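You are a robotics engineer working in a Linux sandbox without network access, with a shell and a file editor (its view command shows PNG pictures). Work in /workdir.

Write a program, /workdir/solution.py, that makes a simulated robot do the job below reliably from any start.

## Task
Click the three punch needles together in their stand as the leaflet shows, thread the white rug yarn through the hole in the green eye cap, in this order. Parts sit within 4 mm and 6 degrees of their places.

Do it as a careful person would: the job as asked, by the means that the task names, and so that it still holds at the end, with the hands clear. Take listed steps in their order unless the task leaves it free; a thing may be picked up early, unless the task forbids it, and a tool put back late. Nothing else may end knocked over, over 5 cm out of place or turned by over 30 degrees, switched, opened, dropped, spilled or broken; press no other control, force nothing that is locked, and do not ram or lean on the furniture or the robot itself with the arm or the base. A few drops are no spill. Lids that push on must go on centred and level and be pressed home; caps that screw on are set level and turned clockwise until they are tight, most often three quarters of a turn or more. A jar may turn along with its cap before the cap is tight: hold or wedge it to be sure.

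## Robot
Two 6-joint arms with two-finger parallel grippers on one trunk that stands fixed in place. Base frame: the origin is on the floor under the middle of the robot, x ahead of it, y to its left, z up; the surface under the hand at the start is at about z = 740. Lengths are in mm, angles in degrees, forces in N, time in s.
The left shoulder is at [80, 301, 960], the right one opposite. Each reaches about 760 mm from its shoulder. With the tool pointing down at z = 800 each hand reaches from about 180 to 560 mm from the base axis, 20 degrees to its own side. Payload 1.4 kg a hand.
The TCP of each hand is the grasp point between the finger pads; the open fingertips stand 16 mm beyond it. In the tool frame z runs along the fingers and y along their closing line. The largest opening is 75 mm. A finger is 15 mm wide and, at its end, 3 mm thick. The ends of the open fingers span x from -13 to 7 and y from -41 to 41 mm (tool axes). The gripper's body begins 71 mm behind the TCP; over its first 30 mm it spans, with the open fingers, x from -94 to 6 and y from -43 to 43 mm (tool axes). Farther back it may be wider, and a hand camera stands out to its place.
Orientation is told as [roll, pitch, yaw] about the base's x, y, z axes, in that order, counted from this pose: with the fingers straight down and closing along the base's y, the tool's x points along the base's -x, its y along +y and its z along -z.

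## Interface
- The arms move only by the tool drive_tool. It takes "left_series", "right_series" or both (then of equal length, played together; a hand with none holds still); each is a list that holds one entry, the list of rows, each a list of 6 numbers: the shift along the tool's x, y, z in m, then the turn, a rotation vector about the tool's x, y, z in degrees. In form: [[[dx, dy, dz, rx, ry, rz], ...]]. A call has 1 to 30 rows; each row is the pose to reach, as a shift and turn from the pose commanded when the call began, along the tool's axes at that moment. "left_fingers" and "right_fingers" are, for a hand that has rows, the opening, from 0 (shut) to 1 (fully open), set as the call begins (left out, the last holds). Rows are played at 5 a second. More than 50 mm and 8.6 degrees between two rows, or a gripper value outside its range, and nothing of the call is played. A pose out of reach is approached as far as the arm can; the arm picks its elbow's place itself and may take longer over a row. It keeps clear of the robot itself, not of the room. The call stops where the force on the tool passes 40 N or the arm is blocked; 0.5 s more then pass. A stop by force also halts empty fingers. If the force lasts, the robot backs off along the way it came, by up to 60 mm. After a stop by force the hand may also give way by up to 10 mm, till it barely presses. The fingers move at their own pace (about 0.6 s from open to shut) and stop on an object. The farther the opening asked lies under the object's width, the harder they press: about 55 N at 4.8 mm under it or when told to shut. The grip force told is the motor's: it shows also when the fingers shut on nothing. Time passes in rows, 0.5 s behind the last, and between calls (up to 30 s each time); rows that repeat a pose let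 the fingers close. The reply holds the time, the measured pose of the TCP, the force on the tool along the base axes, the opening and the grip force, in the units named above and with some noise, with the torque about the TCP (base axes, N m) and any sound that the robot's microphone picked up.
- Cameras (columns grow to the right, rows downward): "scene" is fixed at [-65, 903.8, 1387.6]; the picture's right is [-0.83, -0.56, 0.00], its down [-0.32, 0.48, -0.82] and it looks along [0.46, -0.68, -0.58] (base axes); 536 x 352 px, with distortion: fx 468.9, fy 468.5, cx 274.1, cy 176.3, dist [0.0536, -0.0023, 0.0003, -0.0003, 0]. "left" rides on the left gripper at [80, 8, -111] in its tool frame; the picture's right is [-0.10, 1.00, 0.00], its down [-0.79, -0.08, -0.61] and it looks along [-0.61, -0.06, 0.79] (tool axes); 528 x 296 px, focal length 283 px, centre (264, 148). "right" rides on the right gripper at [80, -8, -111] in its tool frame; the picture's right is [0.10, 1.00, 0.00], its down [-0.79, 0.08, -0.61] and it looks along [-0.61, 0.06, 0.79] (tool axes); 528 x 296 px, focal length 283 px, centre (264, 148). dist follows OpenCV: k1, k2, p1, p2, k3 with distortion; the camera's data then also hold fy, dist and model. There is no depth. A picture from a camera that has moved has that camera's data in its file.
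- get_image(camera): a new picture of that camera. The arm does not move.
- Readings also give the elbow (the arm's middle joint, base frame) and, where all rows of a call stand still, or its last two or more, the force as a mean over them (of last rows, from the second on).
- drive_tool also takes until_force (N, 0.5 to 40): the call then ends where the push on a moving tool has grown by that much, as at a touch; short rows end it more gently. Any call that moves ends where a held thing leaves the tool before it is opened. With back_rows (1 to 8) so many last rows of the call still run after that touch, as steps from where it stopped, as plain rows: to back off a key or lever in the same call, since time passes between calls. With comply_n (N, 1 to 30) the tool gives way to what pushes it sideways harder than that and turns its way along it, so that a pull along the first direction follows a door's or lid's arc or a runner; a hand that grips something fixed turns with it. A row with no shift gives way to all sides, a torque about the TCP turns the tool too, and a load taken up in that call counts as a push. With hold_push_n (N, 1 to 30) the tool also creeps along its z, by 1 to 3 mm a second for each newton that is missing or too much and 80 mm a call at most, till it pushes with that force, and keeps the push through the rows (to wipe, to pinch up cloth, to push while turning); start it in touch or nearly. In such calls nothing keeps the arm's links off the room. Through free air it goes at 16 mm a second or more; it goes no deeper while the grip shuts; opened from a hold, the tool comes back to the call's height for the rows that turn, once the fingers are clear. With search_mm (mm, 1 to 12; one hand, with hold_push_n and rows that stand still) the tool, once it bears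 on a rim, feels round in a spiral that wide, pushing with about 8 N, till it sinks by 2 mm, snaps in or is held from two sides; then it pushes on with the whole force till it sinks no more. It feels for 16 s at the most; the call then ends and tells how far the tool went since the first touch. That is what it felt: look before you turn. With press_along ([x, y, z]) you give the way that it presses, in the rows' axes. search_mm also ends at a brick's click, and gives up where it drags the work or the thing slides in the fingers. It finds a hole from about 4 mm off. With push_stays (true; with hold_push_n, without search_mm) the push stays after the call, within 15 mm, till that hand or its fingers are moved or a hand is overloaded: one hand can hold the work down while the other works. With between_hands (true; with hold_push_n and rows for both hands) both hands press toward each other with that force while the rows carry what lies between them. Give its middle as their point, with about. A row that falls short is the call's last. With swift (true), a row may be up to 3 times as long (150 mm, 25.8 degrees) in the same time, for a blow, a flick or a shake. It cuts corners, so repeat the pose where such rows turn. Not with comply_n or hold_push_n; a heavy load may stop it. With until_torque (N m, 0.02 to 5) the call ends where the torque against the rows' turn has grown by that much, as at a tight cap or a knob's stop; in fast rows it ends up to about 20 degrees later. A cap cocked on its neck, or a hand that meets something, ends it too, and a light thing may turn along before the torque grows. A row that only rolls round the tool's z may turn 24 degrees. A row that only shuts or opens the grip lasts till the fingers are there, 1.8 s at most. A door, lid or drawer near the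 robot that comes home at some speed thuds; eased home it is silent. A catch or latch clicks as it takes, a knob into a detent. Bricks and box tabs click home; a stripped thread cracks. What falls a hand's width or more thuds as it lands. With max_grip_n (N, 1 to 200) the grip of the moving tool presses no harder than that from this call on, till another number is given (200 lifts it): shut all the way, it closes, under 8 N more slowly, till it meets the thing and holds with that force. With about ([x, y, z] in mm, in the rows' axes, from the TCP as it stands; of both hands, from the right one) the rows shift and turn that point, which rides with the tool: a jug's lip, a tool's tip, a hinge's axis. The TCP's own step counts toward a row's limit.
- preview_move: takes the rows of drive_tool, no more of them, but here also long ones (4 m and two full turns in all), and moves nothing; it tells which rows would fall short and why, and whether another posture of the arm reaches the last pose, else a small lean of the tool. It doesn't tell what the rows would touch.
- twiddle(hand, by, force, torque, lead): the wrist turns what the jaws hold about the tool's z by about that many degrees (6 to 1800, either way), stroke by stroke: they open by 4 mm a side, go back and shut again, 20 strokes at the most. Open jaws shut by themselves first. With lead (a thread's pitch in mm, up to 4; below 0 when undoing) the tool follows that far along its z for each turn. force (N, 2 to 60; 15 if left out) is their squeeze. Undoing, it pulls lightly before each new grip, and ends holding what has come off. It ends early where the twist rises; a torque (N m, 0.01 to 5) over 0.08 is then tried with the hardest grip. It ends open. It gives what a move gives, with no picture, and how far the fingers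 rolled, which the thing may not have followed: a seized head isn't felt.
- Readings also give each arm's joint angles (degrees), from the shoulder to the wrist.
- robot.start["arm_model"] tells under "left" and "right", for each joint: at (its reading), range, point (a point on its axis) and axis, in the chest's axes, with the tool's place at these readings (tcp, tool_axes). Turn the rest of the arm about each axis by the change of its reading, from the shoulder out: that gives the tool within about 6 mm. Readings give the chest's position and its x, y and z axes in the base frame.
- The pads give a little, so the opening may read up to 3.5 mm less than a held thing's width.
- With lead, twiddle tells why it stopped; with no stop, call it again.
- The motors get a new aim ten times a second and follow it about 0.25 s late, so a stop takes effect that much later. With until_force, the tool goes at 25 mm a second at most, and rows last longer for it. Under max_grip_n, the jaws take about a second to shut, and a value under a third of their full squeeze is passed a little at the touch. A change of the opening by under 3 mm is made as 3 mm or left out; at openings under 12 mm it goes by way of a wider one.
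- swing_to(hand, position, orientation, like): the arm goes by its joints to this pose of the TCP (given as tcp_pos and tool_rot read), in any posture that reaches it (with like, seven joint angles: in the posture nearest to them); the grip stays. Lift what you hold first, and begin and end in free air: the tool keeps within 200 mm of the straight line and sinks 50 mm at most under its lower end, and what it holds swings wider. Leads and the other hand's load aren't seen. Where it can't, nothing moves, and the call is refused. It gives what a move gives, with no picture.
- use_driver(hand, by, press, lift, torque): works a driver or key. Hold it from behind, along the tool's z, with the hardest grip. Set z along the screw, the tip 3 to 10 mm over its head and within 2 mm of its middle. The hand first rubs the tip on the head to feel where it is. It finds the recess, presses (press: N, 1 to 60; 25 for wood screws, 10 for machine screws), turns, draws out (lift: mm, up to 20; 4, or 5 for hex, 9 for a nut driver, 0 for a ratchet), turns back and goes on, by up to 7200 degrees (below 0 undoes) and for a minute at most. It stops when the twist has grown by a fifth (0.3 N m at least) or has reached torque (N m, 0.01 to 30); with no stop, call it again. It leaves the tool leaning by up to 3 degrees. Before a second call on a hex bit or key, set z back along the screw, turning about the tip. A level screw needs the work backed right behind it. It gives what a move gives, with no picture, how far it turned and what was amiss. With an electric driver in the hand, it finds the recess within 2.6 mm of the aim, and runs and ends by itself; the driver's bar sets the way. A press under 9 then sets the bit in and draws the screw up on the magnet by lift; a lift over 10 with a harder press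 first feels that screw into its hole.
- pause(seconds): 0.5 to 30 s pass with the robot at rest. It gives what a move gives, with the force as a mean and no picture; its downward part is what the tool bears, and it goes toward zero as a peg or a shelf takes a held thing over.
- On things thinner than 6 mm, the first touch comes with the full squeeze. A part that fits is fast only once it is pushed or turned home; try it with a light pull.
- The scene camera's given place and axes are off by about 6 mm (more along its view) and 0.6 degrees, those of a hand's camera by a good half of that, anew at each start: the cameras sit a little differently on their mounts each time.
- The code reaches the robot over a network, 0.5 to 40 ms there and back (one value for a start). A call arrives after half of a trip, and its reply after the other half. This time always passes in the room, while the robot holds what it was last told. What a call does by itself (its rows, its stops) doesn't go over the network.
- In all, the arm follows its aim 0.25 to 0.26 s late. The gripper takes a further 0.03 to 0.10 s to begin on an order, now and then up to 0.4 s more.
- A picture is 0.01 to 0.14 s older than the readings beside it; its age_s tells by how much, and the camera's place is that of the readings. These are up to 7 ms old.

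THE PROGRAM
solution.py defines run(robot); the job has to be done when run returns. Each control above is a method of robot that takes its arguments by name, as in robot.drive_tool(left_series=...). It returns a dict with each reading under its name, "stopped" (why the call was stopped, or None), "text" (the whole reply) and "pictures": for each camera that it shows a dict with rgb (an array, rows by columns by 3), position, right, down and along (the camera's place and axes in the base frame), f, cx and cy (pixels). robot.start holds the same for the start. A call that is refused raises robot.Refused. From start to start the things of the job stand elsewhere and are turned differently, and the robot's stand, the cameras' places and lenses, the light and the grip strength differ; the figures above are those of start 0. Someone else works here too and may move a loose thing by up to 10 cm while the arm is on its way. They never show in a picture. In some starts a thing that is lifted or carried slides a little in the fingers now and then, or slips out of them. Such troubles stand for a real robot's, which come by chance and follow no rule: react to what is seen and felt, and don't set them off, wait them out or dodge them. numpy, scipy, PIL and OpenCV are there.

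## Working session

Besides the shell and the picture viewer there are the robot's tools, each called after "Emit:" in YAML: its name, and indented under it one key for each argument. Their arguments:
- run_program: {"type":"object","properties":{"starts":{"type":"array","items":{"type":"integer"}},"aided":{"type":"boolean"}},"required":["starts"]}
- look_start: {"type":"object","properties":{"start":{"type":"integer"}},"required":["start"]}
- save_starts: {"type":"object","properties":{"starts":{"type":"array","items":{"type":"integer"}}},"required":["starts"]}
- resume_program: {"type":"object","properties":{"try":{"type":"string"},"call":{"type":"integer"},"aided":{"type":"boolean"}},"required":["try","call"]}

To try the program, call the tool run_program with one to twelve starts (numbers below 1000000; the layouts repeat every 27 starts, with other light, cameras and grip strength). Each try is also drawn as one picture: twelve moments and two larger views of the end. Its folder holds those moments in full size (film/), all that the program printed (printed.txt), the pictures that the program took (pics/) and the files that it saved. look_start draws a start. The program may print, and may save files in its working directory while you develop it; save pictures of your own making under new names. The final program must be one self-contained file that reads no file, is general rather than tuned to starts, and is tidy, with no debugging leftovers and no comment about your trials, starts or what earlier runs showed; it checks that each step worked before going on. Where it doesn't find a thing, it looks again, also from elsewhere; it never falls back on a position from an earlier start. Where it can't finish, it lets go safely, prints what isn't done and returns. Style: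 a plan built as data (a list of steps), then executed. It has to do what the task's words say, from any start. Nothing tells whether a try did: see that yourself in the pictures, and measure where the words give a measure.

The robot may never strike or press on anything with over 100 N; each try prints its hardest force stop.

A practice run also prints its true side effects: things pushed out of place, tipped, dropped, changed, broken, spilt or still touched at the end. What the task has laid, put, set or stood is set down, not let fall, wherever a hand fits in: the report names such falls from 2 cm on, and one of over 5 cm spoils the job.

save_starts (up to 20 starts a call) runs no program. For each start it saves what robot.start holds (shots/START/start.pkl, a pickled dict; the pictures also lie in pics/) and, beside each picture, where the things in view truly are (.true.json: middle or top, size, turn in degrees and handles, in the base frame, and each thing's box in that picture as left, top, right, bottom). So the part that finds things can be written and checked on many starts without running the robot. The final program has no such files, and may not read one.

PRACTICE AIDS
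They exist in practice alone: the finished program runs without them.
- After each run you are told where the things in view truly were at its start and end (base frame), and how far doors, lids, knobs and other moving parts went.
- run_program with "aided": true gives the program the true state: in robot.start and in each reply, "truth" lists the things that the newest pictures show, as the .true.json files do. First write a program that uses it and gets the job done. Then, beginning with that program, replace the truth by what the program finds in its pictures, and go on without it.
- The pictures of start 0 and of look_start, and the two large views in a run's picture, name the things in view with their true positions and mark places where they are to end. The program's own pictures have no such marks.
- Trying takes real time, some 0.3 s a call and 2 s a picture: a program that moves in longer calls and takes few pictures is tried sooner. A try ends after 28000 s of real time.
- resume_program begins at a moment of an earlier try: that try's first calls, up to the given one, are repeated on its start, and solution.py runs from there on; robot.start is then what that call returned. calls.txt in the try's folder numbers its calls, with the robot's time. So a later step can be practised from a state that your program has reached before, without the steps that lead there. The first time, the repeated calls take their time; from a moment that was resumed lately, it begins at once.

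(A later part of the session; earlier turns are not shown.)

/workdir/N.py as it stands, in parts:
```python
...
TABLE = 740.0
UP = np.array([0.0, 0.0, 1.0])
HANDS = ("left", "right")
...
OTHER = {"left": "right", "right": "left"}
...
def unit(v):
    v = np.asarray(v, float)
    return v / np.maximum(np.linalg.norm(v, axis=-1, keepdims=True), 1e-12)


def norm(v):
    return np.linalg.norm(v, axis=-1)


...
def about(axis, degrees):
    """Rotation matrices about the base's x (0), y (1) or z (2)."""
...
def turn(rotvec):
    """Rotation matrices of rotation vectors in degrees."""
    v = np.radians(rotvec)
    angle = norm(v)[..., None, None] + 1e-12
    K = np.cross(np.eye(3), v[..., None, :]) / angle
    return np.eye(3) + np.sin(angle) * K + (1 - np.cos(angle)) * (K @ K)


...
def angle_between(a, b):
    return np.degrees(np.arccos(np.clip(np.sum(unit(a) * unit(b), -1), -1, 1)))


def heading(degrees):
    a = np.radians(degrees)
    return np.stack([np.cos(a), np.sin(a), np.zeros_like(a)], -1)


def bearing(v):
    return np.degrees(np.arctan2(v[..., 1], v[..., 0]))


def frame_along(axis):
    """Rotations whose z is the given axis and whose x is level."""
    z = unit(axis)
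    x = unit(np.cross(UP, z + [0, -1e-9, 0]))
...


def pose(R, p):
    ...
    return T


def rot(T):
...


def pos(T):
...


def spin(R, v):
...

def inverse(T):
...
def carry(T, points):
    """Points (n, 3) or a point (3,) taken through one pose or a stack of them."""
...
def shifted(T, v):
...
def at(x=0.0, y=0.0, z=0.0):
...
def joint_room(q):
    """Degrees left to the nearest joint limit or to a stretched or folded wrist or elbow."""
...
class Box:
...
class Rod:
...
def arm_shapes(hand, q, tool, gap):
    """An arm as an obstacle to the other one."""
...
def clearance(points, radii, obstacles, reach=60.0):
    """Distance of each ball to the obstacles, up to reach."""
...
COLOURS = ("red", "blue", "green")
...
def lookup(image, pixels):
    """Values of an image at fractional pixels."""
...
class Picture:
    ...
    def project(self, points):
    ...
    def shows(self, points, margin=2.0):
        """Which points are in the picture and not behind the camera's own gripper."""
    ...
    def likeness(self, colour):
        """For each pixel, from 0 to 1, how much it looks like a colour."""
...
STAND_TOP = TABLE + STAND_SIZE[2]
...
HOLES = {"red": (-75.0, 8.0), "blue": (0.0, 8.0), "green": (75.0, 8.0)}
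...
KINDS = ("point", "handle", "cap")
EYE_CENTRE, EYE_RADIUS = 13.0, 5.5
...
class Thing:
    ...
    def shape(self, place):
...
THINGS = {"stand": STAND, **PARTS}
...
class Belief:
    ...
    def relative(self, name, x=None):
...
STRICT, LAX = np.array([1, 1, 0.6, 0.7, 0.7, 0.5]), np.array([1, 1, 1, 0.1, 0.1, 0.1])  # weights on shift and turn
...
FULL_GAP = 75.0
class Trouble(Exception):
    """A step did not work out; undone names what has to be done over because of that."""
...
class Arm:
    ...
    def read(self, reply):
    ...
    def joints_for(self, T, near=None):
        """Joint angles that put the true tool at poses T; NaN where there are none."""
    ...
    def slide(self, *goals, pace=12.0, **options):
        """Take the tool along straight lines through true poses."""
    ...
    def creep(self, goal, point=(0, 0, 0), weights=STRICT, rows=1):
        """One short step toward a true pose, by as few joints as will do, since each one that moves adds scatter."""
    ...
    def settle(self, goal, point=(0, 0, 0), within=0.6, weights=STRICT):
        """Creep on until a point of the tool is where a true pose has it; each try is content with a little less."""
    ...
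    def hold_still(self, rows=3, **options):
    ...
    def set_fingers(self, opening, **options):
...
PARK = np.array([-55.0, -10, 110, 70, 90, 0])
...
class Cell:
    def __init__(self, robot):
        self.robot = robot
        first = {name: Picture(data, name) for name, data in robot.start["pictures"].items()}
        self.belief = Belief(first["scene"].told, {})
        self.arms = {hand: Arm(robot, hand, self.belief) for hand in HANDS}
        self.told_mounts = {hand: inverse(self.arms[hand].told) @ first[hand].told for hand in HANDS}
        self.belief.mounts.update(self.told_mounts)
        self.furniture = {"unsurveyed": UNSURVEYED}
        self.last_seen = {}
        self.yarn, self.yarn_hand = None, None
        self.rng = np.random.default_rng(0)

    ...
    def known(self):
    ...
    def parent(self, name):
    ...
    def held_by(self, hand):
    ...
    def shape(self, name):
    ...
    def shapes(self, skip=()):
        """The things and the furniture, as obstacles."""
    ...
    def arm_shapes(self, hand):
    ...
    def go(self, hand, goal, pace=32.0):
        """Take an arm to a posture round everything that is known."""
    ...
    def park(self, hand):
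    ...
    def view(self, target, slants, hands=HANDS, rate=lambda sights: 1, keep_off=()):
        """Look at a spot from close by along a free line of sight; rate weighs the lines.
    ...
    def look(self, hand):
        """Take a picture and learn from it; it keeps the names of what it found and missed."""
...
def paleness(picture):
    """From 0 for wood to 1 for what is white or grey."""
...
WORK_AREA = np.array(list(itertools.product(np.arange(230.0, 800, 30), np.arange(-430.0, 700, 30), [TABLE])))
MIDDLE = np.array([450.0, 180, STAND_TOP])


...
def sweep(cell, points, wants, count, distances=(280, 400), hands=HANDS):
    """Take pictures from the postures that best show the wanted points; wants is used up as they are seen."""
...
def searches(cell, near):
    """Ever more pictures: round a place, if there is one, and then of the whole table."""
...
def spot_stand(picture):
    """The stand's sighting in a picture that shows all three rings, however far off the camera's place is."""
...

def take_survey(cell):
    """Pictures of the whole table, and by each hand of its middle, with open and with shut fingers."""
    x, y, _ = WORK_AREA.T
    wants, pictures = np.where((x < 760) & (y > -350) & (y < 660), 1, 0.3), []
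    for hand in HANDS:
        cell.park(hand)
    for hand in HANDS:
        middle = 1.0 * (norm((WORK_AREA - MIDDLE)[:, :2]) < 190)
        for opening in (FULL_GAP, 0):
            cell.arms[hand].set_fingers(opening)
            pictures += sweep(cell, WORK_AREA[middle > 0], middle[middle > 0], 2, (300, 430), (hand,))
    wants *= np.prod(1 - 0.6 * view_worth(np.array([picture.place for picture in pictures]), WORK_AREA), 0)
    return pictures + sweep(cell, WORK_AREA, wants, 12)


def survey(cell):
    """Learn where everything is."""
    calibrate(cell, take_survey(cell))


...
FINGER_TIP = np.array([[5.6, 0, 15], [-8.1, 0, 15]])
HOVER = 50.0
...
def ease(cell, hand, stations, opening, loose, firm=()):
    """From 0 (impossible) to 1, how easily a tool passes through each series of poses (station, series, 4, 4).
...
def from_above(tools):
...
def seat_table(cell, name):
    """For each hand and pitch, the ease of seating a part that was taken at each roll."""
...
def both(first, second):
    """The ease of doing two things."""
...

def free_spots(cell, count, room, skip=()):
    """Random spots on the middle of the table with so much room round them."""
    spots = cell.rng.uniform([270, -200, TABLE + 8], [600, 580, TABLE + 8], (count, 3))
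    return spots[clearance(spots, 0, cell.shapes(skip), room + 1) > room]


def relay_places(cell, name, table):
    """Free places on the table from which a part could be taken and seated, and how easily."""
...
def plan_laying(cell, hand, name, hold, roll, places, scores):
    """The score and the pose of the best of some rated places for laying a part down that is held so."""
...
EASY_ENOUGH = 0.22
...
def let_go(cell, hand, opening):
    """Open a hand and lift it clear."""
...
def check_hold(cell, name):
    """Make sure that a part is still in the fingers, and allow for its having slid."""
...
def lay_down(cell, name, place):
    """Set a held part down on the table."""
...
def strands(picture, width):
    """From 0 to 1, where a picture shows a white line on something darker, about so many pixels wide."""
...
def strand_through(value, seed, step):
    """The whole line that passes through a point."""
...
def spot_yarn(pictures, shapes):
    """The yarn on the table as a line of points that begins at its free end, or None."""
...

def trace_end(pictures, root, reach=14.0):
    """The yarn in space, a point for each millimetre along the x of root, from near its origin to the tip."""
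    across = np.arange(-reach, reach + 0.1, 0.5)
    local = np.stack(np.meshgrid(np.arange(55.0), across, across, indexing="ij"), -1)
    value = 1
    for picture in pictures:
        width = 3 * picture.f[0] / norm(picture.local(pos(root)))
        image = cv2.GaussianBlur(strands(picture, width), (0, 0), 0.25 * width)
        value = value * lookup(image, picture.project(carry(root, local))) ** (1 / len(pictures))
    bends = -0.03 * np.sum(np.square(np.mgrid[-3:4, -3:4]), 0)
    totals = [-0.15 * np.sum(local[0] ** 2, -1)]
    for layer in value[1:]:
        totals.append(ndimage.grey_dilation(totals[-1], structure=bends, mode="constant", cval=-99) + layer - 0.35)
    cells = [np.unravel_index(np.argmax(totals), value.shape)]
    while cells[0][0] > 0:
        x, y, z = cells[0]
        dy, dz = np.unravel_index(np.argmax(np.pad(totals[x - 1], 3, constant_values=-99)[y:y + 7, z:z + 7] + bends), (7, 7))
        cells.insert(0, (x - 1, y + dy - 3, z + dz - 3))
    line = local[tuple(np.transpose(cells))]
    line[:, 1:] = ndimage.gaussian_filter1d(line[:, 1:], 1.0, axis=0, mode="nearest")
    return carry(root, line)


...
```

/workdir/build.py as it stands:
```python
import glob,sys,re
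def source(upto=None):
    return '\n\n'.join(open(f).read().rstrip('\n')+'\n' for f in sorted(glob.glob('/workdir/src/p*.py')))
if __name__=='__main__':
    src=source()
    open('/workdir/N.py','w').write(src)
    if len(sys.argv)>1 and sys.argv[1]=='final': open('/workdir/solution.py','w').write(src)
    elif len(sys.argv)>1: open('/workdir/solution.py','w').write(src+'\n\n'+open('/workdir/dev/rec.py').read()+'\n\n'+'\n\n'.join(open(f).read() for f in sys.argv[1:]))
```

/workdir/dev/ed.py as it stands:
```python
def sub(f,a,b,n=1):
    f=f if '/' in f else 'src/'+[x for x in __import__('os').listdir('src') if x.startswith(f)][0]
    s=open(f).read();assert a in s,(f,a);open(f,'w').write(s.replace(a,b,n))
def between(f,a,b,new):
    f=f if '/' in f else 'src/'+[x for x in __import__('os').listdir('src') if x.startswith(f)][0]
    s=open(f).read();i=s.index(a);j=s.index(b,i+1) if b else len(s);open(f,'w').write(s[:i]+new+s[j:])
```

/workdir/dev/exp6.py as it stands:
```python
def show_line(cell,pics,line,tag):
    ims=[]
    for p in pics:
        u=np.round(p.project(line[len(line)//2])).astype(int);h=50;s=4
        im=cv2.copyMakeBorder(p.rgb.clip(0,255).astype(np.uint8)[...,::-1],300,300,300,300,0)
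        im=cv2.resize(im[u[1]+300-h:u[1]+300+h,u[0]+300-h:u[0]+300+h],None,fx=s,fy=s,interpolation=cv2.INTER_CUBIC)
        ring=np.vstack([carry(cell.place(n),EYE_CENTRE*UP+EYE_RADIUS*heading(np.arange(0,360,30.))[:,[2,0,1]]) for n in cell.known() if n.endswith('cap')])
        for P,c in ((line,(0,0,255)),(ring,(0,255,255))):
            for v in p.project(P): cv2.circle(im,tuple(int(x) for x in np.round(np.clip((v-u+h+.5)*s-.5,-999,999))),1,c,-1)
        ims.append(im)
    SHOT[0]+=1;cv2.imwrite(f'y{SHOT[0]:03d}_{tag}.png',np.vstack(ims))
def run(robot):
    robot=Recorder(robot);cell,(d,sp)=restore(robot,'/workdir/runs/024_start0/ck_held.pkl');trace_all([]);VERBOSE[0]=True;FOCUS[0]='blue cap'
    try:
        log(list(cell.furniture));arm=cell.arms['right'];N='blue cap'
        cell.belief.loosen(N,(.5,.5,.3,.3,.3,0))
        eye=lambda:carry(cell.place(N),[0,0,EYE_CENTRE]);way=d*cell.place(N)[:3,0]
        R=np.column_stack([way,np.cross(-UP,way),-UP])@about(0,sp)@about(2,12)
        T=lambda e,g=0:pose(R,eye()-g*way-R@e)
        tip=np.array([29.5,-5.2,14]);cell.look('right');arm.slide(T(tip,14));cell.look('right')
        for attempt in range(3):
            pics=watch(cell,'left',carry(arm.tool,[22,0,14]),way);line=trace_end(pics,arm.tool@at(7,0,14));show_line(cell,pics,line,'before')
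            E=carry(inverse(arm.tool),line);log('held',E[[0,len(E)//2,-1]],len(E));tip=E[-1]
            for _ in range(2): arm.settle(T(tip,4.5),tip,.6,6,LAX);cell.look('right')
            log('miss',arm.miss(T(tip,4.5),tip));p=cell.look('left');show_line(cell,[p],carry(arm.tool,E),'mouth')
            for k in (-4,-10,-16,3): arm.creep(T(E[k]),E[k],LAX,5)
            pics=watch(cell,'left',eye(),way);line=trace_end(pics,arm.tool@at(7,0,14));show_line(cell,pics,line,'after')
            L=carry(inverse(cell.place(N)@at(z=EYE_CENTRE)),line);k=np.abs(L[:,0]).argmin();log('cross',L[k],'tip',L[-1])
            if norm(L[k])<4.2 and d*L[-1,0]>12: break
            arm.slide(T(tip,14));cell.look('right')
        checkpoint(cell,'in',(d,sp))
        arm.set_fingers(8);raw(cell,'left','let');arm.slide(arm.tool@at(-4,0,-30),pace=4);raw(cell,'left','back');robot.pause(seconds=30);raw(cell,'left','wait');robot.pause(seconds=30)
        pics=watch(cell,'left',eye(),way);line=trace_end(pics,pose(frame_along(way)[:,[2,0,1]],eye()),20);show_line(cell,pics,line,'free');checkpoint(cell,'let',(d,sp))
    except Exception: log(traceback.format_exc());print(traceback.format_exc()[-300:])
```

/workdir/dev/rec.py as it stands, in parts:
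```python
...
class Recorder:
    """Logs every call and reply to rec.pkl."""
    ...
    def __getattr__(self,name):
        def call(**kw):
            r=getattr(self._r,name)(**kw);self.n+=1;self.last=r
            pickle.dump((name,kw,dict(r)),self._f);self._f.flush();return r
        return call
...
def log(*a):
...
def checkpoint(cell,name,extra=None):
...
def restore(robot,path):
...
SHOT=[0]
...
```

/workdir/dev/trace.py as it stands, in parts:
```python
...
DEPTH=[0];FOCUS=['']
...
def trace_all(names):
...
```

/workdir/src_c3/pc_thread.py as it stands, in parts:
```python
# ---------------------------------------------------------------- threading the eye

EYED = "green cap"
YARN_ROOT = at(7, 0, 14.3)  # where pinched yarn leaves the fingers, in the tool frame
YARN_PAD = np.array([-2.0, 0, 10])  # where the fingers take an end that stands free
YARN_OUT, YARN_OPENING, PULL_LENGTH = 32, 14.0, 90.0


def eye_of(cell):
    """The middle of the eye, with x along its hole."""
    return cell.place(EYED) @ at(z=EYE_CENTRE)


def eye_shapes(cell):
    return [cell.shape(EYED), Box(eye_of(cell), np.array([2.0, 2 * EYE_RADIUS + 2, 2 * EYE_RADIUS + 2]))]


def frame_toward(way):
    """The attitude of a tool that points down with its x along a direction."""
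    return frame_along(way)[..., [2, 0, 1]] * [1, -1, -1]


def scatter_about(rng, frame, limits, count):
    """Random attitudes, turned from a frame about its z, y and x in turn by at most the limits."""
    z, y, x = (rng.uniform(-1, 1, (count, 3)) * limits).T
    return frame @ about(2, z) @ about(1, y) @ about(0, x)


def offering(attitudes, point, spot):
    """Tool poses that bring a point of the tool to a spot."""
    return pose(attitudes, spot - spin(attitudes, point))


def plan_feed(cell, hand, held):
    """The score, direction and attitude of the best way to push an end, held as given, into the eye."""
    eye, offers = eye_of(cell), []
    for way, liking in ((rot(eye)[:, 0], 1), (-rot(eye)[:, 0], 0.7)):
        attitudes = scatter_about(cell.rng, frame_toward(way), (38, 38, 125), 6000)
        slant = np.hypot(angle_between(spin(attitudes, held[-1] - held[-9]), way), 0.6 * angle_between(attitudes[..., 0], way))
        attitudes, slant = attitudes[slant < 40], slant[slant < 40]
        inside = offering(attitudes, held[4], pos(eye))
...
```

```bash
cd /workdir && export OMP_NUM_THREADS=1 OPENBLAS_NUM_THREADS=1 && python3 - <<'E'
import sys;sys.path.insert(0,'dev')
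from ed import *
between('p8_s','def take_survey','def survey','''def take_survey(cell):
    """Pictures of the whole table, and by each hand of the stand, with open and with shut fingers."""
    for hand in HANDS:
        cell.park(hand)
        cell.arms[hand].set_fingers(0)
    x, y, _ = WORK_AREA.T
    pictures = sweep(cell, WORK_AREA, np.where((x < 760) & (y > -350) & (y < 660), 1, 0.3), 14)
    spots = [carry(picture.place, pos(sighting.relative)) for picture in pictures if (sighting := spot_stand(picture))]
    if not spots:
        raise Trouble("the stand is not to be found")
    around = np.median(spots, 0) + 110 * heading(np.arange(0, 360, 30))
    for hand, opening in itertools.product(sorted(HANDS, key=lambda hand: hand != pictures[-1].camera), (0, FULL_GAP)):
        cell.arms[hand].set_fingers(opening)
        pictures += sweep(cell, around, np.ones(len(around)), 1 if opening == 0 else 2, (300, 430), (hand,))
    return pictures


''')
sub('p8_s','MIDDLE = np.array([450.0, 180, STAND_TOP])\n','')
between('pb','def trace_end',None,'''def point_along(line, distance):
    lengths = np.concatenate([[0], np.cumsum(norm(np.diff(line, axis=0)))])
    return np.stack([np.interp(distance, lengths, column) for column in line.T], -1)


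def length_of(line):
    return norm(np.diff(line, axis=0)).sum()


def retrace(picture, line):
    """A line on the table as a close picture of its beginning shows it, or None."""
    image = strands(picture, 3 * picture.f[0] / norm(picture.local(line[0])))

    def value(points):
        return lookup(image, picture.project(points)) * picture.shows(points)

    near, far = point_along(line, [15, 40])
    shifts = np.array(list(itertools.product(range(-12, 13), range(-12, 13), [0])))
    fits = value(point_along(line, np.arange(15, 41, 2.5)) + shifts[:, None]).mean(-1) / (1 + norm(shifts) / 40)
    seed = point_along(line, 27) + shifts[fits.argmax()]
    found = strand_through(value, seed, 1.5)
    if length_of(found) < 35:
        return None
    k = norm(found - seed).argmin()
    found = found if np.gradient(found, axis=0)[k] @ (far - near) > 0 else found[::-1]
    return np.vstack([found, line[norm(line - found[-1]).argmin() + 2:]]) if norm(line - found[-1]).min() < 8 else found


def find_yarn(cell):
    """Trace the yarn from close above until its end stays where it was seen before."""
    near = None if cell.yarn is None else cell.yarn[0]
    guesses = (spot_yarn(pictures, [cell.shape("stand")]) for pictures in searches(cell, near))
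    for line in itertools.chain([cell.yarn], guesses):
        for _ in range(4):
            if line is None:
                break
            end, picture = line[0], cell.view(point_along(line, 15), (0, 25))
            line = retrace(picture, line)
            if line is not None and norm(line[0] - end) < 15 and picture.shows(line[0], 15):
                cell.yarn = line
                return
    raise Trouble("the end of the yarn is not to be found")


def yarn_likeness(pictures, points):
    """From 0 to 1, how well the pictures agree on yarn at points in space; before a pale ground they cannot tell."""
    value = 1
    for picture in pictures:
        width = 3 * picture.f[0] / norm(picture.local(points.reshape(-1, 3).mean(0)))
        blind = cv2.blur(paleness(picture) * picture.likeness("bright"), (5 * round(width) + 1,) * 2)
        image = np.maximum(cv2.GaussianBlur(strands(picture, width), (0, 0), 0.25 * width), np.clip(blind - 0.4, 0, 0.25))
        value = value * np.where(picture.shows(points), lookup(image, picture.project(points)), 0.25) ** (1 / len(pictures))
    return value


def grid(lengths, reach):
    across = np.arange(-reach, reach + 0.1, 0.5)
    return np.stack(np.meshgrid(lengths, across, across, indexing="ij"), -1)


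def trace_end(pictures, root, reach=14.0):
    """The yarn in space, a point for each millimetre along the x of root, from near its origin to the tip."""
    local = grid(np.arange(55.0), reach)
    value = yarn_likeness(pictures, carry(root, local))
    bends = -0.03 * np.sum(np.square(np.mgrid[-3:4, -3:4]), 0)
    totals = [-0.15 * np.sum(local[0] ** 2, -1)]
    for layer in value[1:]:
        totals.append(ndimage.grey_dilation(totals[-1], structure=bends, mode="constant", cval=-99) + layer - 0.35)
    cells = [np.unravel_index(np.argmax(totals), value.shape)]
    while cells[0][0] > 0:
        x, y, z = cells[0]
        dy, dz = np.unravel_index(np.argmax(np.pad(totals[x - 1], 3, constant_values=-99)[y:y + 7, z:z + 7] + bends), (7, 7))
        cells.insert(0, (x - 1, y + dy - 3, z + dz - 3))
    line = local[tuple(np.transpose(cells))]
    line[:, 1:] = ndimage.gaussian_filter1d(line[:, 1:], 1.0, axis=0, mode="nearest")
    return carry(root, line)


def watch(cell, target, way, hands):
    """Two pictures of a spot, square to a direction and to each other, with nothing pale behind it."""
    pale = cell.furniture.get("leaflet", []) + cell.furniture.get("skein", [])

    def plain(sights):
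        behind = target + sights[:, None] * np.arange(0.0, 330, 10)[:, None]
        return np.clip(clearance(behind, 0, pale, 25).min(-1) / 25, 0.1, 1) * (1 - (sights @ way) ** 2) ** 2

    first = cell.view(target, (0, 62), hands, plain)
    normal = unit(np.cross(target - pos(first.place), way))
    return [first, cell.view(target, (0, 62), (first.camera,), lambda sights: plain(sights) * np.minimum(np.abs(sights @ normal), 0.85) ** 2)]
''')
open('src/pc_thread.py','w').write('''# ---------------------------------------------------------------- threading the eye

EYED = "green cap"
YARN_ROOT = at(7, 0, 14.3)  # where yarn that was pinched off the table leaves the fingers, in the tool frame
YARN_PAD = np.array([-2.0, 0, 10])  # where the fingers take an end that stands free
YARN_OUT, YARN_OPENING, PULL_LENGTH, ENOUGH_THROUGH = 32, 14.0, 65.0, 40.0
STRAIGHT_END = carry(YARN_ROOT, np.arange(YARN_OUT)[:, None] * [1, 0, 0])


def eye_of(cell):
    """The middle of the eye, with x along its hole."""
    return cell.place(EYED) @ at(z=EYE_CENTRE)


def eye_shapes(cell):
    return [cell.shape(EYED), Box(eye_of(cell), np.array([2.0, 2 * EYE_RADIUS + 2, 2 * EYE_RADIUS + 2]))]


def frame_toward(way):
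    """The attitude of a tool that points down with its x along a direction."""
    return frame_along(way)[..., [2, 0, 1]] * [1, -1, -1]


def scatter_about(rng, frame, limits, count):
    """Random attitudes, turned from a frame about its z, y and x in turn by at most the limits."""
    z, y, x = (rng.uniform(-1, 1, (count, 3)) * limits).T
    return frame @ about(2, z) @ about(1, y) @ about(0, x)


def offering(attitudes, point, spot):
    """Tool poses that bring a point of the tool to a spot."""
    return pose(attitudes, spot - spin(attitudes, point))


def plan_take(cell, hand, far, firm):
    """The score and the tool pose of the best way to pinch an end that has come through the eye."""
    count, rng, along = 4000, cell.rng, unit(far[-1] - far[0])
    attitudes = scatter_about(rng, frame_toward(along), (0, 0, 100), count) @ about(2, rng.uniform(-30, 30, count))
    attitudes = attitudes @ about(1, rng.uniform(-65, 65, count)) @ about(2, rng.choice([0, 180], count))
    spots = rng.integers(len(far) // 3, len(far) - 1, count)
    tools = offering(attitudes, YARN_PAD, far[spots])
    scores = ease(cell, hand, np.array([tools @ at(z=-30), tools, shifted(tools, 15 * along)]), YARN_OPENING,
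                  cell.shapes([EYED, "yarn"]), eye_shapes(cell) + firm)
    scores *= np.minimum(1, (len(far) - spots) / 9) * (1 - np.abs(attitudes[..., 1] @ along))
    return scores.max(), tools[scores.argmax()]


def plan_feed(cell, hand, held):
    """The score, direction and attitude of the best way to push an end, held as given, into the eye.

    A way counts for more when the other hand can take the end over behind the eye.
    """
    eye, offers = eye_of(cell), [(0, None, None)]
    for way, liking in ((rot(eye)[:, 0], 1), (-rot(eye)[:, 0], 0.7)):
        attitudes = scatter_about(cell.rng, frame_toward(way), (38, 38, 125), 6000)
        slant = np.hypot(angle_between(spin(attitudes, held[-1] - held[-9]), way), 0.6 * angle_between(attitudes[..., 0], way))
        attitudes, slant = attitudes[slant < 40], slant[slant < 40]
        inside = offering(attitudes, held[4], pos(eye))
        stations = np.array([offering(attitudes, held[-1], pos(eye) - 14 * way), inside, inside @ at(-4, 0, -30)])
        scores = ease(cell, hand, stations, 3.0, cell.shapes([EYED, "yarn"]), eye_shapes(cell)) / (1 + (slant / 22) ** 2)
        scores *= liking * np.minimum(1 - attitudes[:, 2, 2] / 1.3, 1)
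        for _ in range(3):
            if scores.max(initial=0) > 0:
                k = scores.argmax()
                holder = arm_shapes(hand, cell.arms[hand].joints_for(inside[k]), inside[k], 0)
                take, _ = plan_take(cell, OTHER[hand], carry(inside[k], held[4:]), holder)
                offers.append((scores[k] * min(1, 0.4 + 1.5 * take), way, attitudes[k]))
                scores *= angle_between(attitudes[..., 2], attitudes[k, :, 2]) > 25
    return max(offers, key=lambda offer: offer[0])


def plan_pull(cell, hand, way):
    """The end pose of the best way for a pinching hand to draw the yarn on, away from the eye."""
    count, rng, tool = 2500, cell.rng, cell.arms[hand].tool
    aside, length = rng.uniform(-75, 75, count), rng.uniform(0.2, 1, count) * PULL_LENGTH
    slope, bend = rng.uniform(-0.7, 0.2, count), rng.normal(size=(count, 3)) * 20
    moves = length[:, None] * unit(heading(bearing(way) + aside) + slope[:, None] * UP)
    stations = [offering(turn(f * bend) @ rot(tool), YARN_PAD, carry(tool, YARN_PAD) + f * moves) for f in (0.2, 0.4, 0.7, 1)]
    scores = ease(cell, hand, np.array([*stations, stations[-1] @ at(z=-25)]), 6.0, cell.shapes([EYED, "yarn"]), eye_shapes(cell))
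    scores *= (length / PULL_LENGTH) ** 2 / (1 + (aside / 70) ** 2 + (slope + 0.45) ** 2 + (norm(bend) / 100) ** 2)
    if not scores.any():
        raise Trouble("there is no room to draw the yarn on")
    return stations[-1][scores.argmax()]


def pinching(spots, ways):
    """Tool poses with the fingertips on the table at spots and with x along directions."""
    return offering(frame_toward(ways), FINGER_TIP.mean(0), spots * [1, 1, 0] + (TABLE + 0.5) * UP)


def pinch_at(line, out, side):
    """The pose that pinches a line so far from its end, which then stands out on the given side of the tool's x."""
    front, back = point_along(line, [out, out + 14])
    return pinching((front + back) / 2, side * (front - back))


def pinch_ease(cell, hand, tools):
    return ease(cell, hand, from_above(shifted(tools, 3.5 * UP)), YARN_OPENING, cell.shapes(["yarn"]))


def pinch_yarn(cell, hand, out, side):
    """Pinch the yarn off the table, and tell how much of it then stands out before the fingers."""
    arm = cell.arms[hand]

    def target(height):
        return shifted(pinch_at(cell.yarn, out, side), height * UP)

    cell.park(OTHER[hand])
    arm.set_fingers(YARN_OPENING)
    cell.go(hand, arm.joints_for(target(35)))
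    if out == YARN_OUT and side > 0:
        closer = retrace(cell.look(hand), cell.yarn)
        if closer is None or norm(closer[0] - cell.yarn[0]) > 15:
            raise Trouble("the end of the yarn is not where it was")
        cell.yarn = closer
    arm.slide(target(7))
    arm.settle(target(6), FINGER_TIP.mean(0), 1.2)
    arm.hold_still(3)
    free = arm.force[2]
    for height in (3, 1, -0.5, -2, -3.5, -5, -6.5):
        arm.creep(target(height), FINGER_TIP.mean(0))
        arm.hold_still(3)
        if height < 0 and arm.force[2] > max(4.5, free + 2):
            break
    arm.set_fingers(0)
    arm.hold_still(2)
    cell.yarn_hand = hand
    arm.slide(shifted(arm.tool, HOVER * UP))
    return carry(inverse(arm.tool), trace_end([cell.look(hand)], arm.tool @ YARN_ROOT))


def lay_yarn(cell, side=1):
    """Lay the held yarn down where its end can be taken for the eye."""
    hand = cell.yarn_hand
    arm, spots = cell.arms[hand], free_spots(cell, 3000, 55, ["yarn"], (-330, 250))
    ways = unit(spots - cell.yarn[len(cell.yarn) // 2]) * [1, 1, 0]
    ways = heading(bearing(ways) + cell.rng.uniform(-75, 75, len(spots)))
    places, feeds = pinching(spots, side * ways), {other: plan_feed(cell, other, STRAIGHT_END)[0] for other in HANDS}
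    scores = np.max([both(pinch_ease(cell, other, pinching(spots, ways)), feeds[other]) for other in HANDS], 0) + 0.02
    for drawn in (0, -50):
        scores = np.minimum(scores, pinch_ease(cell, hand, shifted(places, drawn * ways)))
    scores /= 1 + (norm(spots - cell.yarn[-1]) / 450) ** 6 + norm(spots - cell.yarn[0]) / 1000
    if not scores.any():
        raise Trouble("there is no place to lay the yarn")
    place, way = places[scores.argmax()], ways[scores.argmax()]
    cell.go(hand, arm.joints_for(shifted(place, HOVER * UP - 50 * way)), 20.0)
    arm.slide(shifted(place, 8 * UP - 50 * way), shifted(place, 4 * UP))
    cell.yarn_hand, cell.yarn = None, carry(place, FINGER_TIP.mean(0)) + np.arange(YARN_OUT + 7, -30, -4)[:, None] * way
    let_go(cell, hand, YARN_OPENING)


def take_yarn(cell):
    """Take the yarn near its end with a hand that can bring it to the eye, if need be by way of a better place."""
    feeds = {hand: plan_feed(cell, hand, STRAIGHT_END)[0] for hand in HANDS}
    for relays_left in (3, 2, 1, 0):
        find_yarn(cell)
        outs = [out for out in (YARN_OUT, 70, 110, 160, 220) if out == YARN_OUT or out + 20 < length_of(cell.yarn)]
        ways = {(hand, out, side): pinch_ease(cell, hand, pinch_at(cell.yarn, out, side)[None])[0]
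                for hand, out, side in itertools.product(HANDS, outs, (1, -1))}
        score, hand = max((both(ways[hand, YARN_OUT, 1], feeds[hand]), hand) for hand in HANDS)
        direct = score > (min(EASY_ENOUGH, 0.6 * max(feeds.values())) if relays_left else 0)
        hand, out, side = (hand, YARN_OUT, 1) if direct else max(ways, key=lambda way: min(ways[way], 0.3) / way[1])
        if ways[hand, out, side] <= 0:
            break
        held = pinch_yarn(cell, hand, out, side)
        if direct and 20 < len(held) < 48:
            return
        lay_yarn(cell, side)
    raise Trouble("the end of the yarn cannot be taken", "yarn")


def beyond_eye(cell, way, hands):
    """The yarn behind the eye, from there to its tip; None unless it passes through the hole."""
    pictures = watch(cell, pos(eye_of(cell)) + 8 * way, way, hands)
    root, local = pose(frame_toward(way), pos(eye_of(cell))), grid(np.arange(-3.0, 7), 12)
    value = yarn_likeness(pictures, carry(root, local)).mean(0)
    crossing = local[3].reshape(-1, 3)[value.argmax()]
    if value.max() < 0.35 or norm(crossing) > 4.5:
        return None
    return trace_end(pictures, root @ pose(about(1, -25), crossing), 20)


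def feed_yarn(cell):
    """Push the held end into the eye as far as the fingers can go."""
    hand = cell.yarn_hand
    arm, watcher = cell.arms[hand], OTHER[hand]
    held = carry(inverse(arm.tool), trace_end([cell.look(hand)], arm.tool @ YARN_ROOT))
    way, attitude = None, None

    def target(point, before):
        return offering(attitude, point, pos(eye_of(cell)) - before * way)

    for _ in range(6):
        if not 16 < len(held) < 52:
            raise Trouble("the yarn has slipped in the fingers", "yarn")
        if way is None or angle_between(attitude @ (held[-1] - held[-9]), way) > 30:
            _, way, attitude = plan_feed(cell, hand, held)
            if way is None:
                raise Trouble("the yarn cannot be brought to the eye", "yarn")
            cell.park(watcher)
            cell.go(hand, arm.joints_for(shifted(target(held[-1], 22), 12 * UP)), 20.0)
        cell.look(hand)
        arm.slide(target(held[-1], 14))
        pictures = [cell.look(hand), *watch(cell, carry(arm.tool, held[len(held) // 2]), way, (watcher,))]
        held = carry(inverse(arm.tool), trace_end(pictures, arm.tool @ YARN_ROOT))
        if len(held) <= 16 or angle_between(attitude @ (held[-1] - held[-9]), way) > 40:
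            continue
        arm.settle(target(held[-1], 4), held[-1], 0.9, LAX)
        for point in (*held[-4:8:-6], held[4]):
            arm.creep(target(point, 0), point, LAX, 5)
        far = beyond_eye(cell, way, (watcher,))
        if far is not None and length_of(far) > 0.5 * len(held):
            cell.yarn_way, cell.far_end = way, far
            return
        arm.slide(target(held[-1], 14), pace=5)
    raise Trouble("the yarn does not go into the eye", "yarn")


def leave_yarn(cell, hand):
    """Let go of the yarn at the eye and back away from it."""
    arm = cell.arms[hand]
    arm.set_fingers(8)
    cell.yarn_hand = None
    arm.slide(arm.tool @ at(-3, 0, -27), pace=5)
    cell.park(hand)


def draw_yarn(cell):
    """Take the end behind the eye and draw it on until it hangs there by itself."""
    way, far = cell.yarn_way, cell.far_end
    top = pos(eye_of(cell)) - 20 * UP
    cell.furniture["yarn"] = [Rod(top + 25 * side * way, top + 45 * side * way - 130 * UP, 12) for side in (-1, 1)]
    for _ in range(5):
        holder = cell.yarn_hand
        firm = cell.arm_shapes(holder) if holder else []
        (score, tool), hand = max(((plan_take(cell, hand, far, firm), hand) for hand in HANDS if hand != holder),
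                                  key=lambda offer: offer[0][0])
        if score > (0.08 if holder else 0):
            arm, grasp = cell.arms[hand], inverse(eye_of(cell)) @ tool
            if not holder:
                cell.park(OTHER[hand])
            arm.set_fingers(YARN_OPENING)
            cell.go(hand, arm.joints_for(tool @ at(z=-30)))
            cell.look(hand)
            arm.slide(eye_of(cell) @ grasp @ at(z=-10), pace=6)
            cell.look(hand)
            arm.slide(eye_of(cell) @ grasp, pace=4)
            arm.settle(eye_of(cell) @ grasp, YARN_PAD, 1.2, LAX)
            arm.set_fingers(0)
            if holder:
                leave_yarn(cell, holder)
            arm.slide(plan_pull(cell, hand, way), pace=5)
            holder = hand
        if holder:
            leave_yarn(cell, holder)
        far = beyond_eye(cell, way, HANDS)
        if far is None:
            far = beyond_eye(cell, way, HANDS)
        if far is None or len(far) < 5:
            raise Trouble("the yarn has come out of the eye", "yarn")
        if length_of(far) > ENOUGH_THROUGH:
            return
    raise Trouble("the yarn cannot be drawn far enough through the eye")
''')
sub('p9','''def free_spots(cell, count, room, skip=()):
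    """Random spots on the middle of the table with so much room round them."""
    spots = cell.rng.uniform([270, -200, TABLE + 8], [600, 580, TABLE + 8], (count, 3))''','''def free_spots(cell, count, room, skip=(), sides=(-200, 580)):
    """Random spots on the middle of the table with so much room round them."""
    spots = cell.rng.uniform([270, sides[0], TABLE + 8], [600, sides[1], TABLE + 8], (count, 3))''')
sub('p7','self.yarn, self.yarn_hand = None, None','self.yarn, self.yarn_hand, self.yarn_way, self.far_end = None, None, None, None')
open('src/pd_plan.py','w').write('''# ---------------------------------------------------------------- the plan

TRIES = 5


@dataclass
class Step:
    words: str
    action: callable
    subject: str = None  # when this is undone, so is the step
    arguments: tuple = ()
    done: bool = False
    failures: int = 0


def finish(cell):
    for hand in HANDS:
        cell.park(hand)


def make_plan(cell):
    """The leaflet's steps, each for the three needles, the hardest to get at first; then the yarn."""
    def remoteness(colour):
        return carry(cell.place("stand"), [*HOLES[colour], 0])[0] + 40 * (colour == "blue")

    plan = []
    for kind, colour in itertools.product(KINDS, sorted(COLOURS, key=remoteness, reverse=True)):
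        name = f"{colour} {kind}"
        plan.append(Step(f"put the {name} in its place", set_in_place, name, (name,)))
        if kind != "point":
            plan.append(Step(f"click the {name} home", click, name, (name,)))
        if kind == "cap":
            plan.append(Step(f"turn the eye of the {name} across the stand", square_eye, name, (name,)))
    return plan + [Step("take the end of the yarn", take_yarn, "yarn"),
                   Step("push the yarn into the green eye", feed_yarn, "yarn"),
                   Step("draw the yarn through the green eye", draw_yarn, "yarn"),
                   Step("take the hands away", finish)]


def put_aside(cell, name):
    """Lay a held part down wherever it can be taken again."""
    hand = cell.parent(name)
    check_hold(cell, name)
    rated = relay_places(cell, name, seat_table(cell, name))
    score, place = plan_laying(cell, hand, name, cell.belief.relative(name), 0, *rated)
    if score <= 0:
        raise Trouble(f"there is no place to lay the {name}")
    lay_down(cell, name, place)


def clear_hand(cell, hand):
    """Leave a hand empty and out of the way, with what it held laid down."""
    arm = cell.arms[hand]
    if np.abs(arm.q - PARK).max() < 3:
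        return
    empty = not cell.held_by(hand) and cell.yarn_hand != hand
    if empty and arm.opening == 0 and arm.gap > 2:
        arm.set_fingers(arm.gap + 16)
    for lift in (HOVER, HOVER / 3):
        if pos(arm.tool)[2] < STAND_TOP + 150 and joint_room(arm.joints_for(shifted(arm.tool, lift * UP))) > 0:
            arm.slide(shifted(arm.tool, lift * UP), pace=8)
            break
    for name in cell.held_by(hand):
        put_aside(cell, name)
    if cell.yarn_hand == hand:
        lay_yarn(cell)
    cell.park(hand)


def recover(cell):
    """Clear both hands, trying again where that goes wrong itself."""
    for hand in sorted(HANDS, key=lambda hand: bool(cell.held_by(hand)) or cell.yarn_hand == hand) * 3:
        try:
            clear_hand(cell, hand)
        except (Trouble, cell.robot.Refused) as trouble:
            print(f"While clearing the {hand} hand: {trouble}")


def execute(cell, plan):
    """Do the first step that is not done, until all are or one keeps failing; tells whether all are."""
    while step := next((step for step in plan if not step.done), None):
        if step.failures >= TRIES:
            return False
        try:
            step.action(cell, *step.arguments)
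            step.done = True
        except (Trouble, cell.robot.Refused) as trouble:
            print(f"Could not {step.words}: {trouble}")
            step.failures += 1
            undone = {getattr(trouble, "undone", None), "yarn" if cell.yarn_hand else None} - {None}
            recover(cell)
            for other in plan:
                other.done &= other.subject not in undone
    return True


def run(robot):
    cell = Cell(robot)
    plan = [Step("look the table over", survey)]
    if execute(cell, plan):
        plan += make_plan(cell)
        execute(cell, plan)
    for step in plan:
        if not step.done:
            print(f"Not done: {step.words}")
''')
open('dev/full.py','w').write('''def show_line(cell,pics,line,tag):
    ims=[]
    for p in pics:
        u=np.round(np.clip(p.project(line[len(line)//2]),0,p.size)).astype(int);h=45;s=3
        im=cv2.copyMakeBorder(p.rgb.clip(0,255).astype(np.uint8)[...,::-1],300,300,300,300,0)
        im=cv2.resize(im[u[1]+300-h:u[1]+300+h,u[0]+300-h:u[0]+300+h],None,fx=s,fy=s,interpolation=cv2.INTER_CUBIC)
        ring=np.vstack([carry(cell.place(n),EYE_CENTRE*UP+EYE_RADIUS*heading(np.arange(0,360,45.))[:,[2,0,1]]) for n in cell.known() if n.endswith('cap')])
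        for P,c in ((line[::2],(0,0,255)),(ring,(0,255,255))):
            for v in p.project(P): cv2.circle(im,tuple(int(x) for x in np.round(np.clip((v-u+h+.5)*s-.5,-999,999))),1,c,-1)
        ims.append(im)
    cv2.imwrite(f'y{SHOT[0]:03d}_{tag}.png',np.vstack(ims+[0*ims[0]]*(3-len(ims))))
CELL=[None]
def instrument():
    trace_all(['survey','locate','confirm_part','note_parts','read_eye','close_on','pick','lay_down','seat','check_seated','set_in_place','click','plan_press','square_eye','eye_error','find_yarn','pinch_yarn','lay_yarn','take_yarn','beyond_eye','feed_yarn','draw_yarn','leave_yarn','recover','put_aside'])
    g=globals()
    def after(name,fn):
        old=g[name]
        def new(*a,**k):
            r=old(*a,**k);fn(r,*a);return r
        g[name]=new
    ind=lambda *a:log('  '*DEPTH[0],*a)
    after('trace_end',lambda r,pics,root,*a:(show_line(CELL[0],pics,r,'trace'),ind('trace',len(r),f'{length_of(r):.0f}mm',carry(inverse(root),r[[0,len(r)//2,-1]]).round(1).tolist())))
    after('plan_feed',lambda r,cell,hand,held:ind('feed',hand,round(r[0],2),None if r[1] is None else ('out' if r[1]@eye_of(cell)[:3,0]>0 else 'in',round(angle_between(r[2][:,2],-UP)))))
    after('eye_error',lambda r,cell,n:ind('eye error',round(r,1)))
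    after('best_direct',lambda r,*a:ind('direct',r.hand,r.pitch,r.roll,round(r.score,2)))
    after('find_yarn',lambda r,cell:ind('yarn end',cell.yarn[0].round(),'dir',round(bearing(cell.yarn[0]-point_along(cell.yarn,40))),'len',round(length_of(cell.yarn))))
    after('beyond_eye',lambda r,*a:ind('beyond',None if r is None else round(length_of(r))))
    cal=g['calibrate']
    def calibrate(cell,pics):
        keep=[dict(p.__dict__,rgb=p.rgb.astype(np.uint8),maps={}) for p in pics];pickle.dump(keep,open('survey.pkl','wb'));del keep
        cal(cell,pics);log('known',len(cell.known()),'missing',set(THINGS)-set(cell.known()),'furniture',list(cell.furniture),np.round(cell.fits,2),'yarn',None if cell.yarn is None else (cell.yarn[0].round(),round(length_of(cell.yarn))))
    g['calibrate']=calibrate
    def stepped(fn):
        def call(cell,*a):
            checkpoint(cell,f'{cell.robot.n:04d}',[(s.words,s.done,s.failures) for s in PLANNED[0]]);return fn(cell,*a)
        return call
    for n in ('set_in_place','click','square_eye','take_yarn','feed_yarn','draw_yarn'): g[n]=stepped(g[n])
    ex=g['execute']
    def execute(cell,plan): PLANNED[0]=plan;CELL[0]=cell;return ex(cell,plan)
    g['execute']=execute
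PLANNED=[[]];real_run=run
def print(*a): log('PRINT',*a)
def run(robot):
    import builtins
    robot=Recorder(robot);instrument();t=time.process_time()
    try:
        if RESUME:
            cell,done=restore(robot,RESUME);plan=[Step("look the table over",survey,done=True)]+make_plan(cell)
            for s in plan: s.done=any(w==s.words and d for w,d,_ in done)
            FIX(cell);execute(cell,plan)
        else: real_run(robot)
    except Exception: log(traceback.format_exc());builtins.print(traceback.format_exc()[-200:])
    left=[s.words for s in PLANNED[0] if not s.done]
    msg=f'END calls {robot.n} t {robot.last["time"]:.0f} cpu {time.process_time()-t:.0f} fails {sum(s.failures for s in PLANNED[0])} left {len(left)} {left[:1]}';log(msg);builtins.print(msg)
RESUME=None
def FIX(cell): pass
''')
E
sed -i 's/^        pickle.dump((name,kw,dict(r)),self._f);self._f.flush();return r/XX/' dev/rec.py
python3 - <<'E'
s=open('/workdir/dev/rec.py').read()
s=s.replace("pickle.dump((name,kw,dict(r)),self._f)","pickle.dump((name,kw,dict(r,pictures=None)),self._f)")
open('/workdir/dev/rec.py','w').write(s)
E
grep -n "pictures=None" dev/rec.py; python3 build.py dev/trace.py dev/full.py && python3 -c "import solution" && df -h /workdir | tail -1 && du -sh runs
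```

```text
11:            pickle.dump((name,kw,dict(r,pictures=None)),self._f);self._f.flush();return r
/dev/vda        252G  3.0G   79G   4% /
1.1G	runs
```

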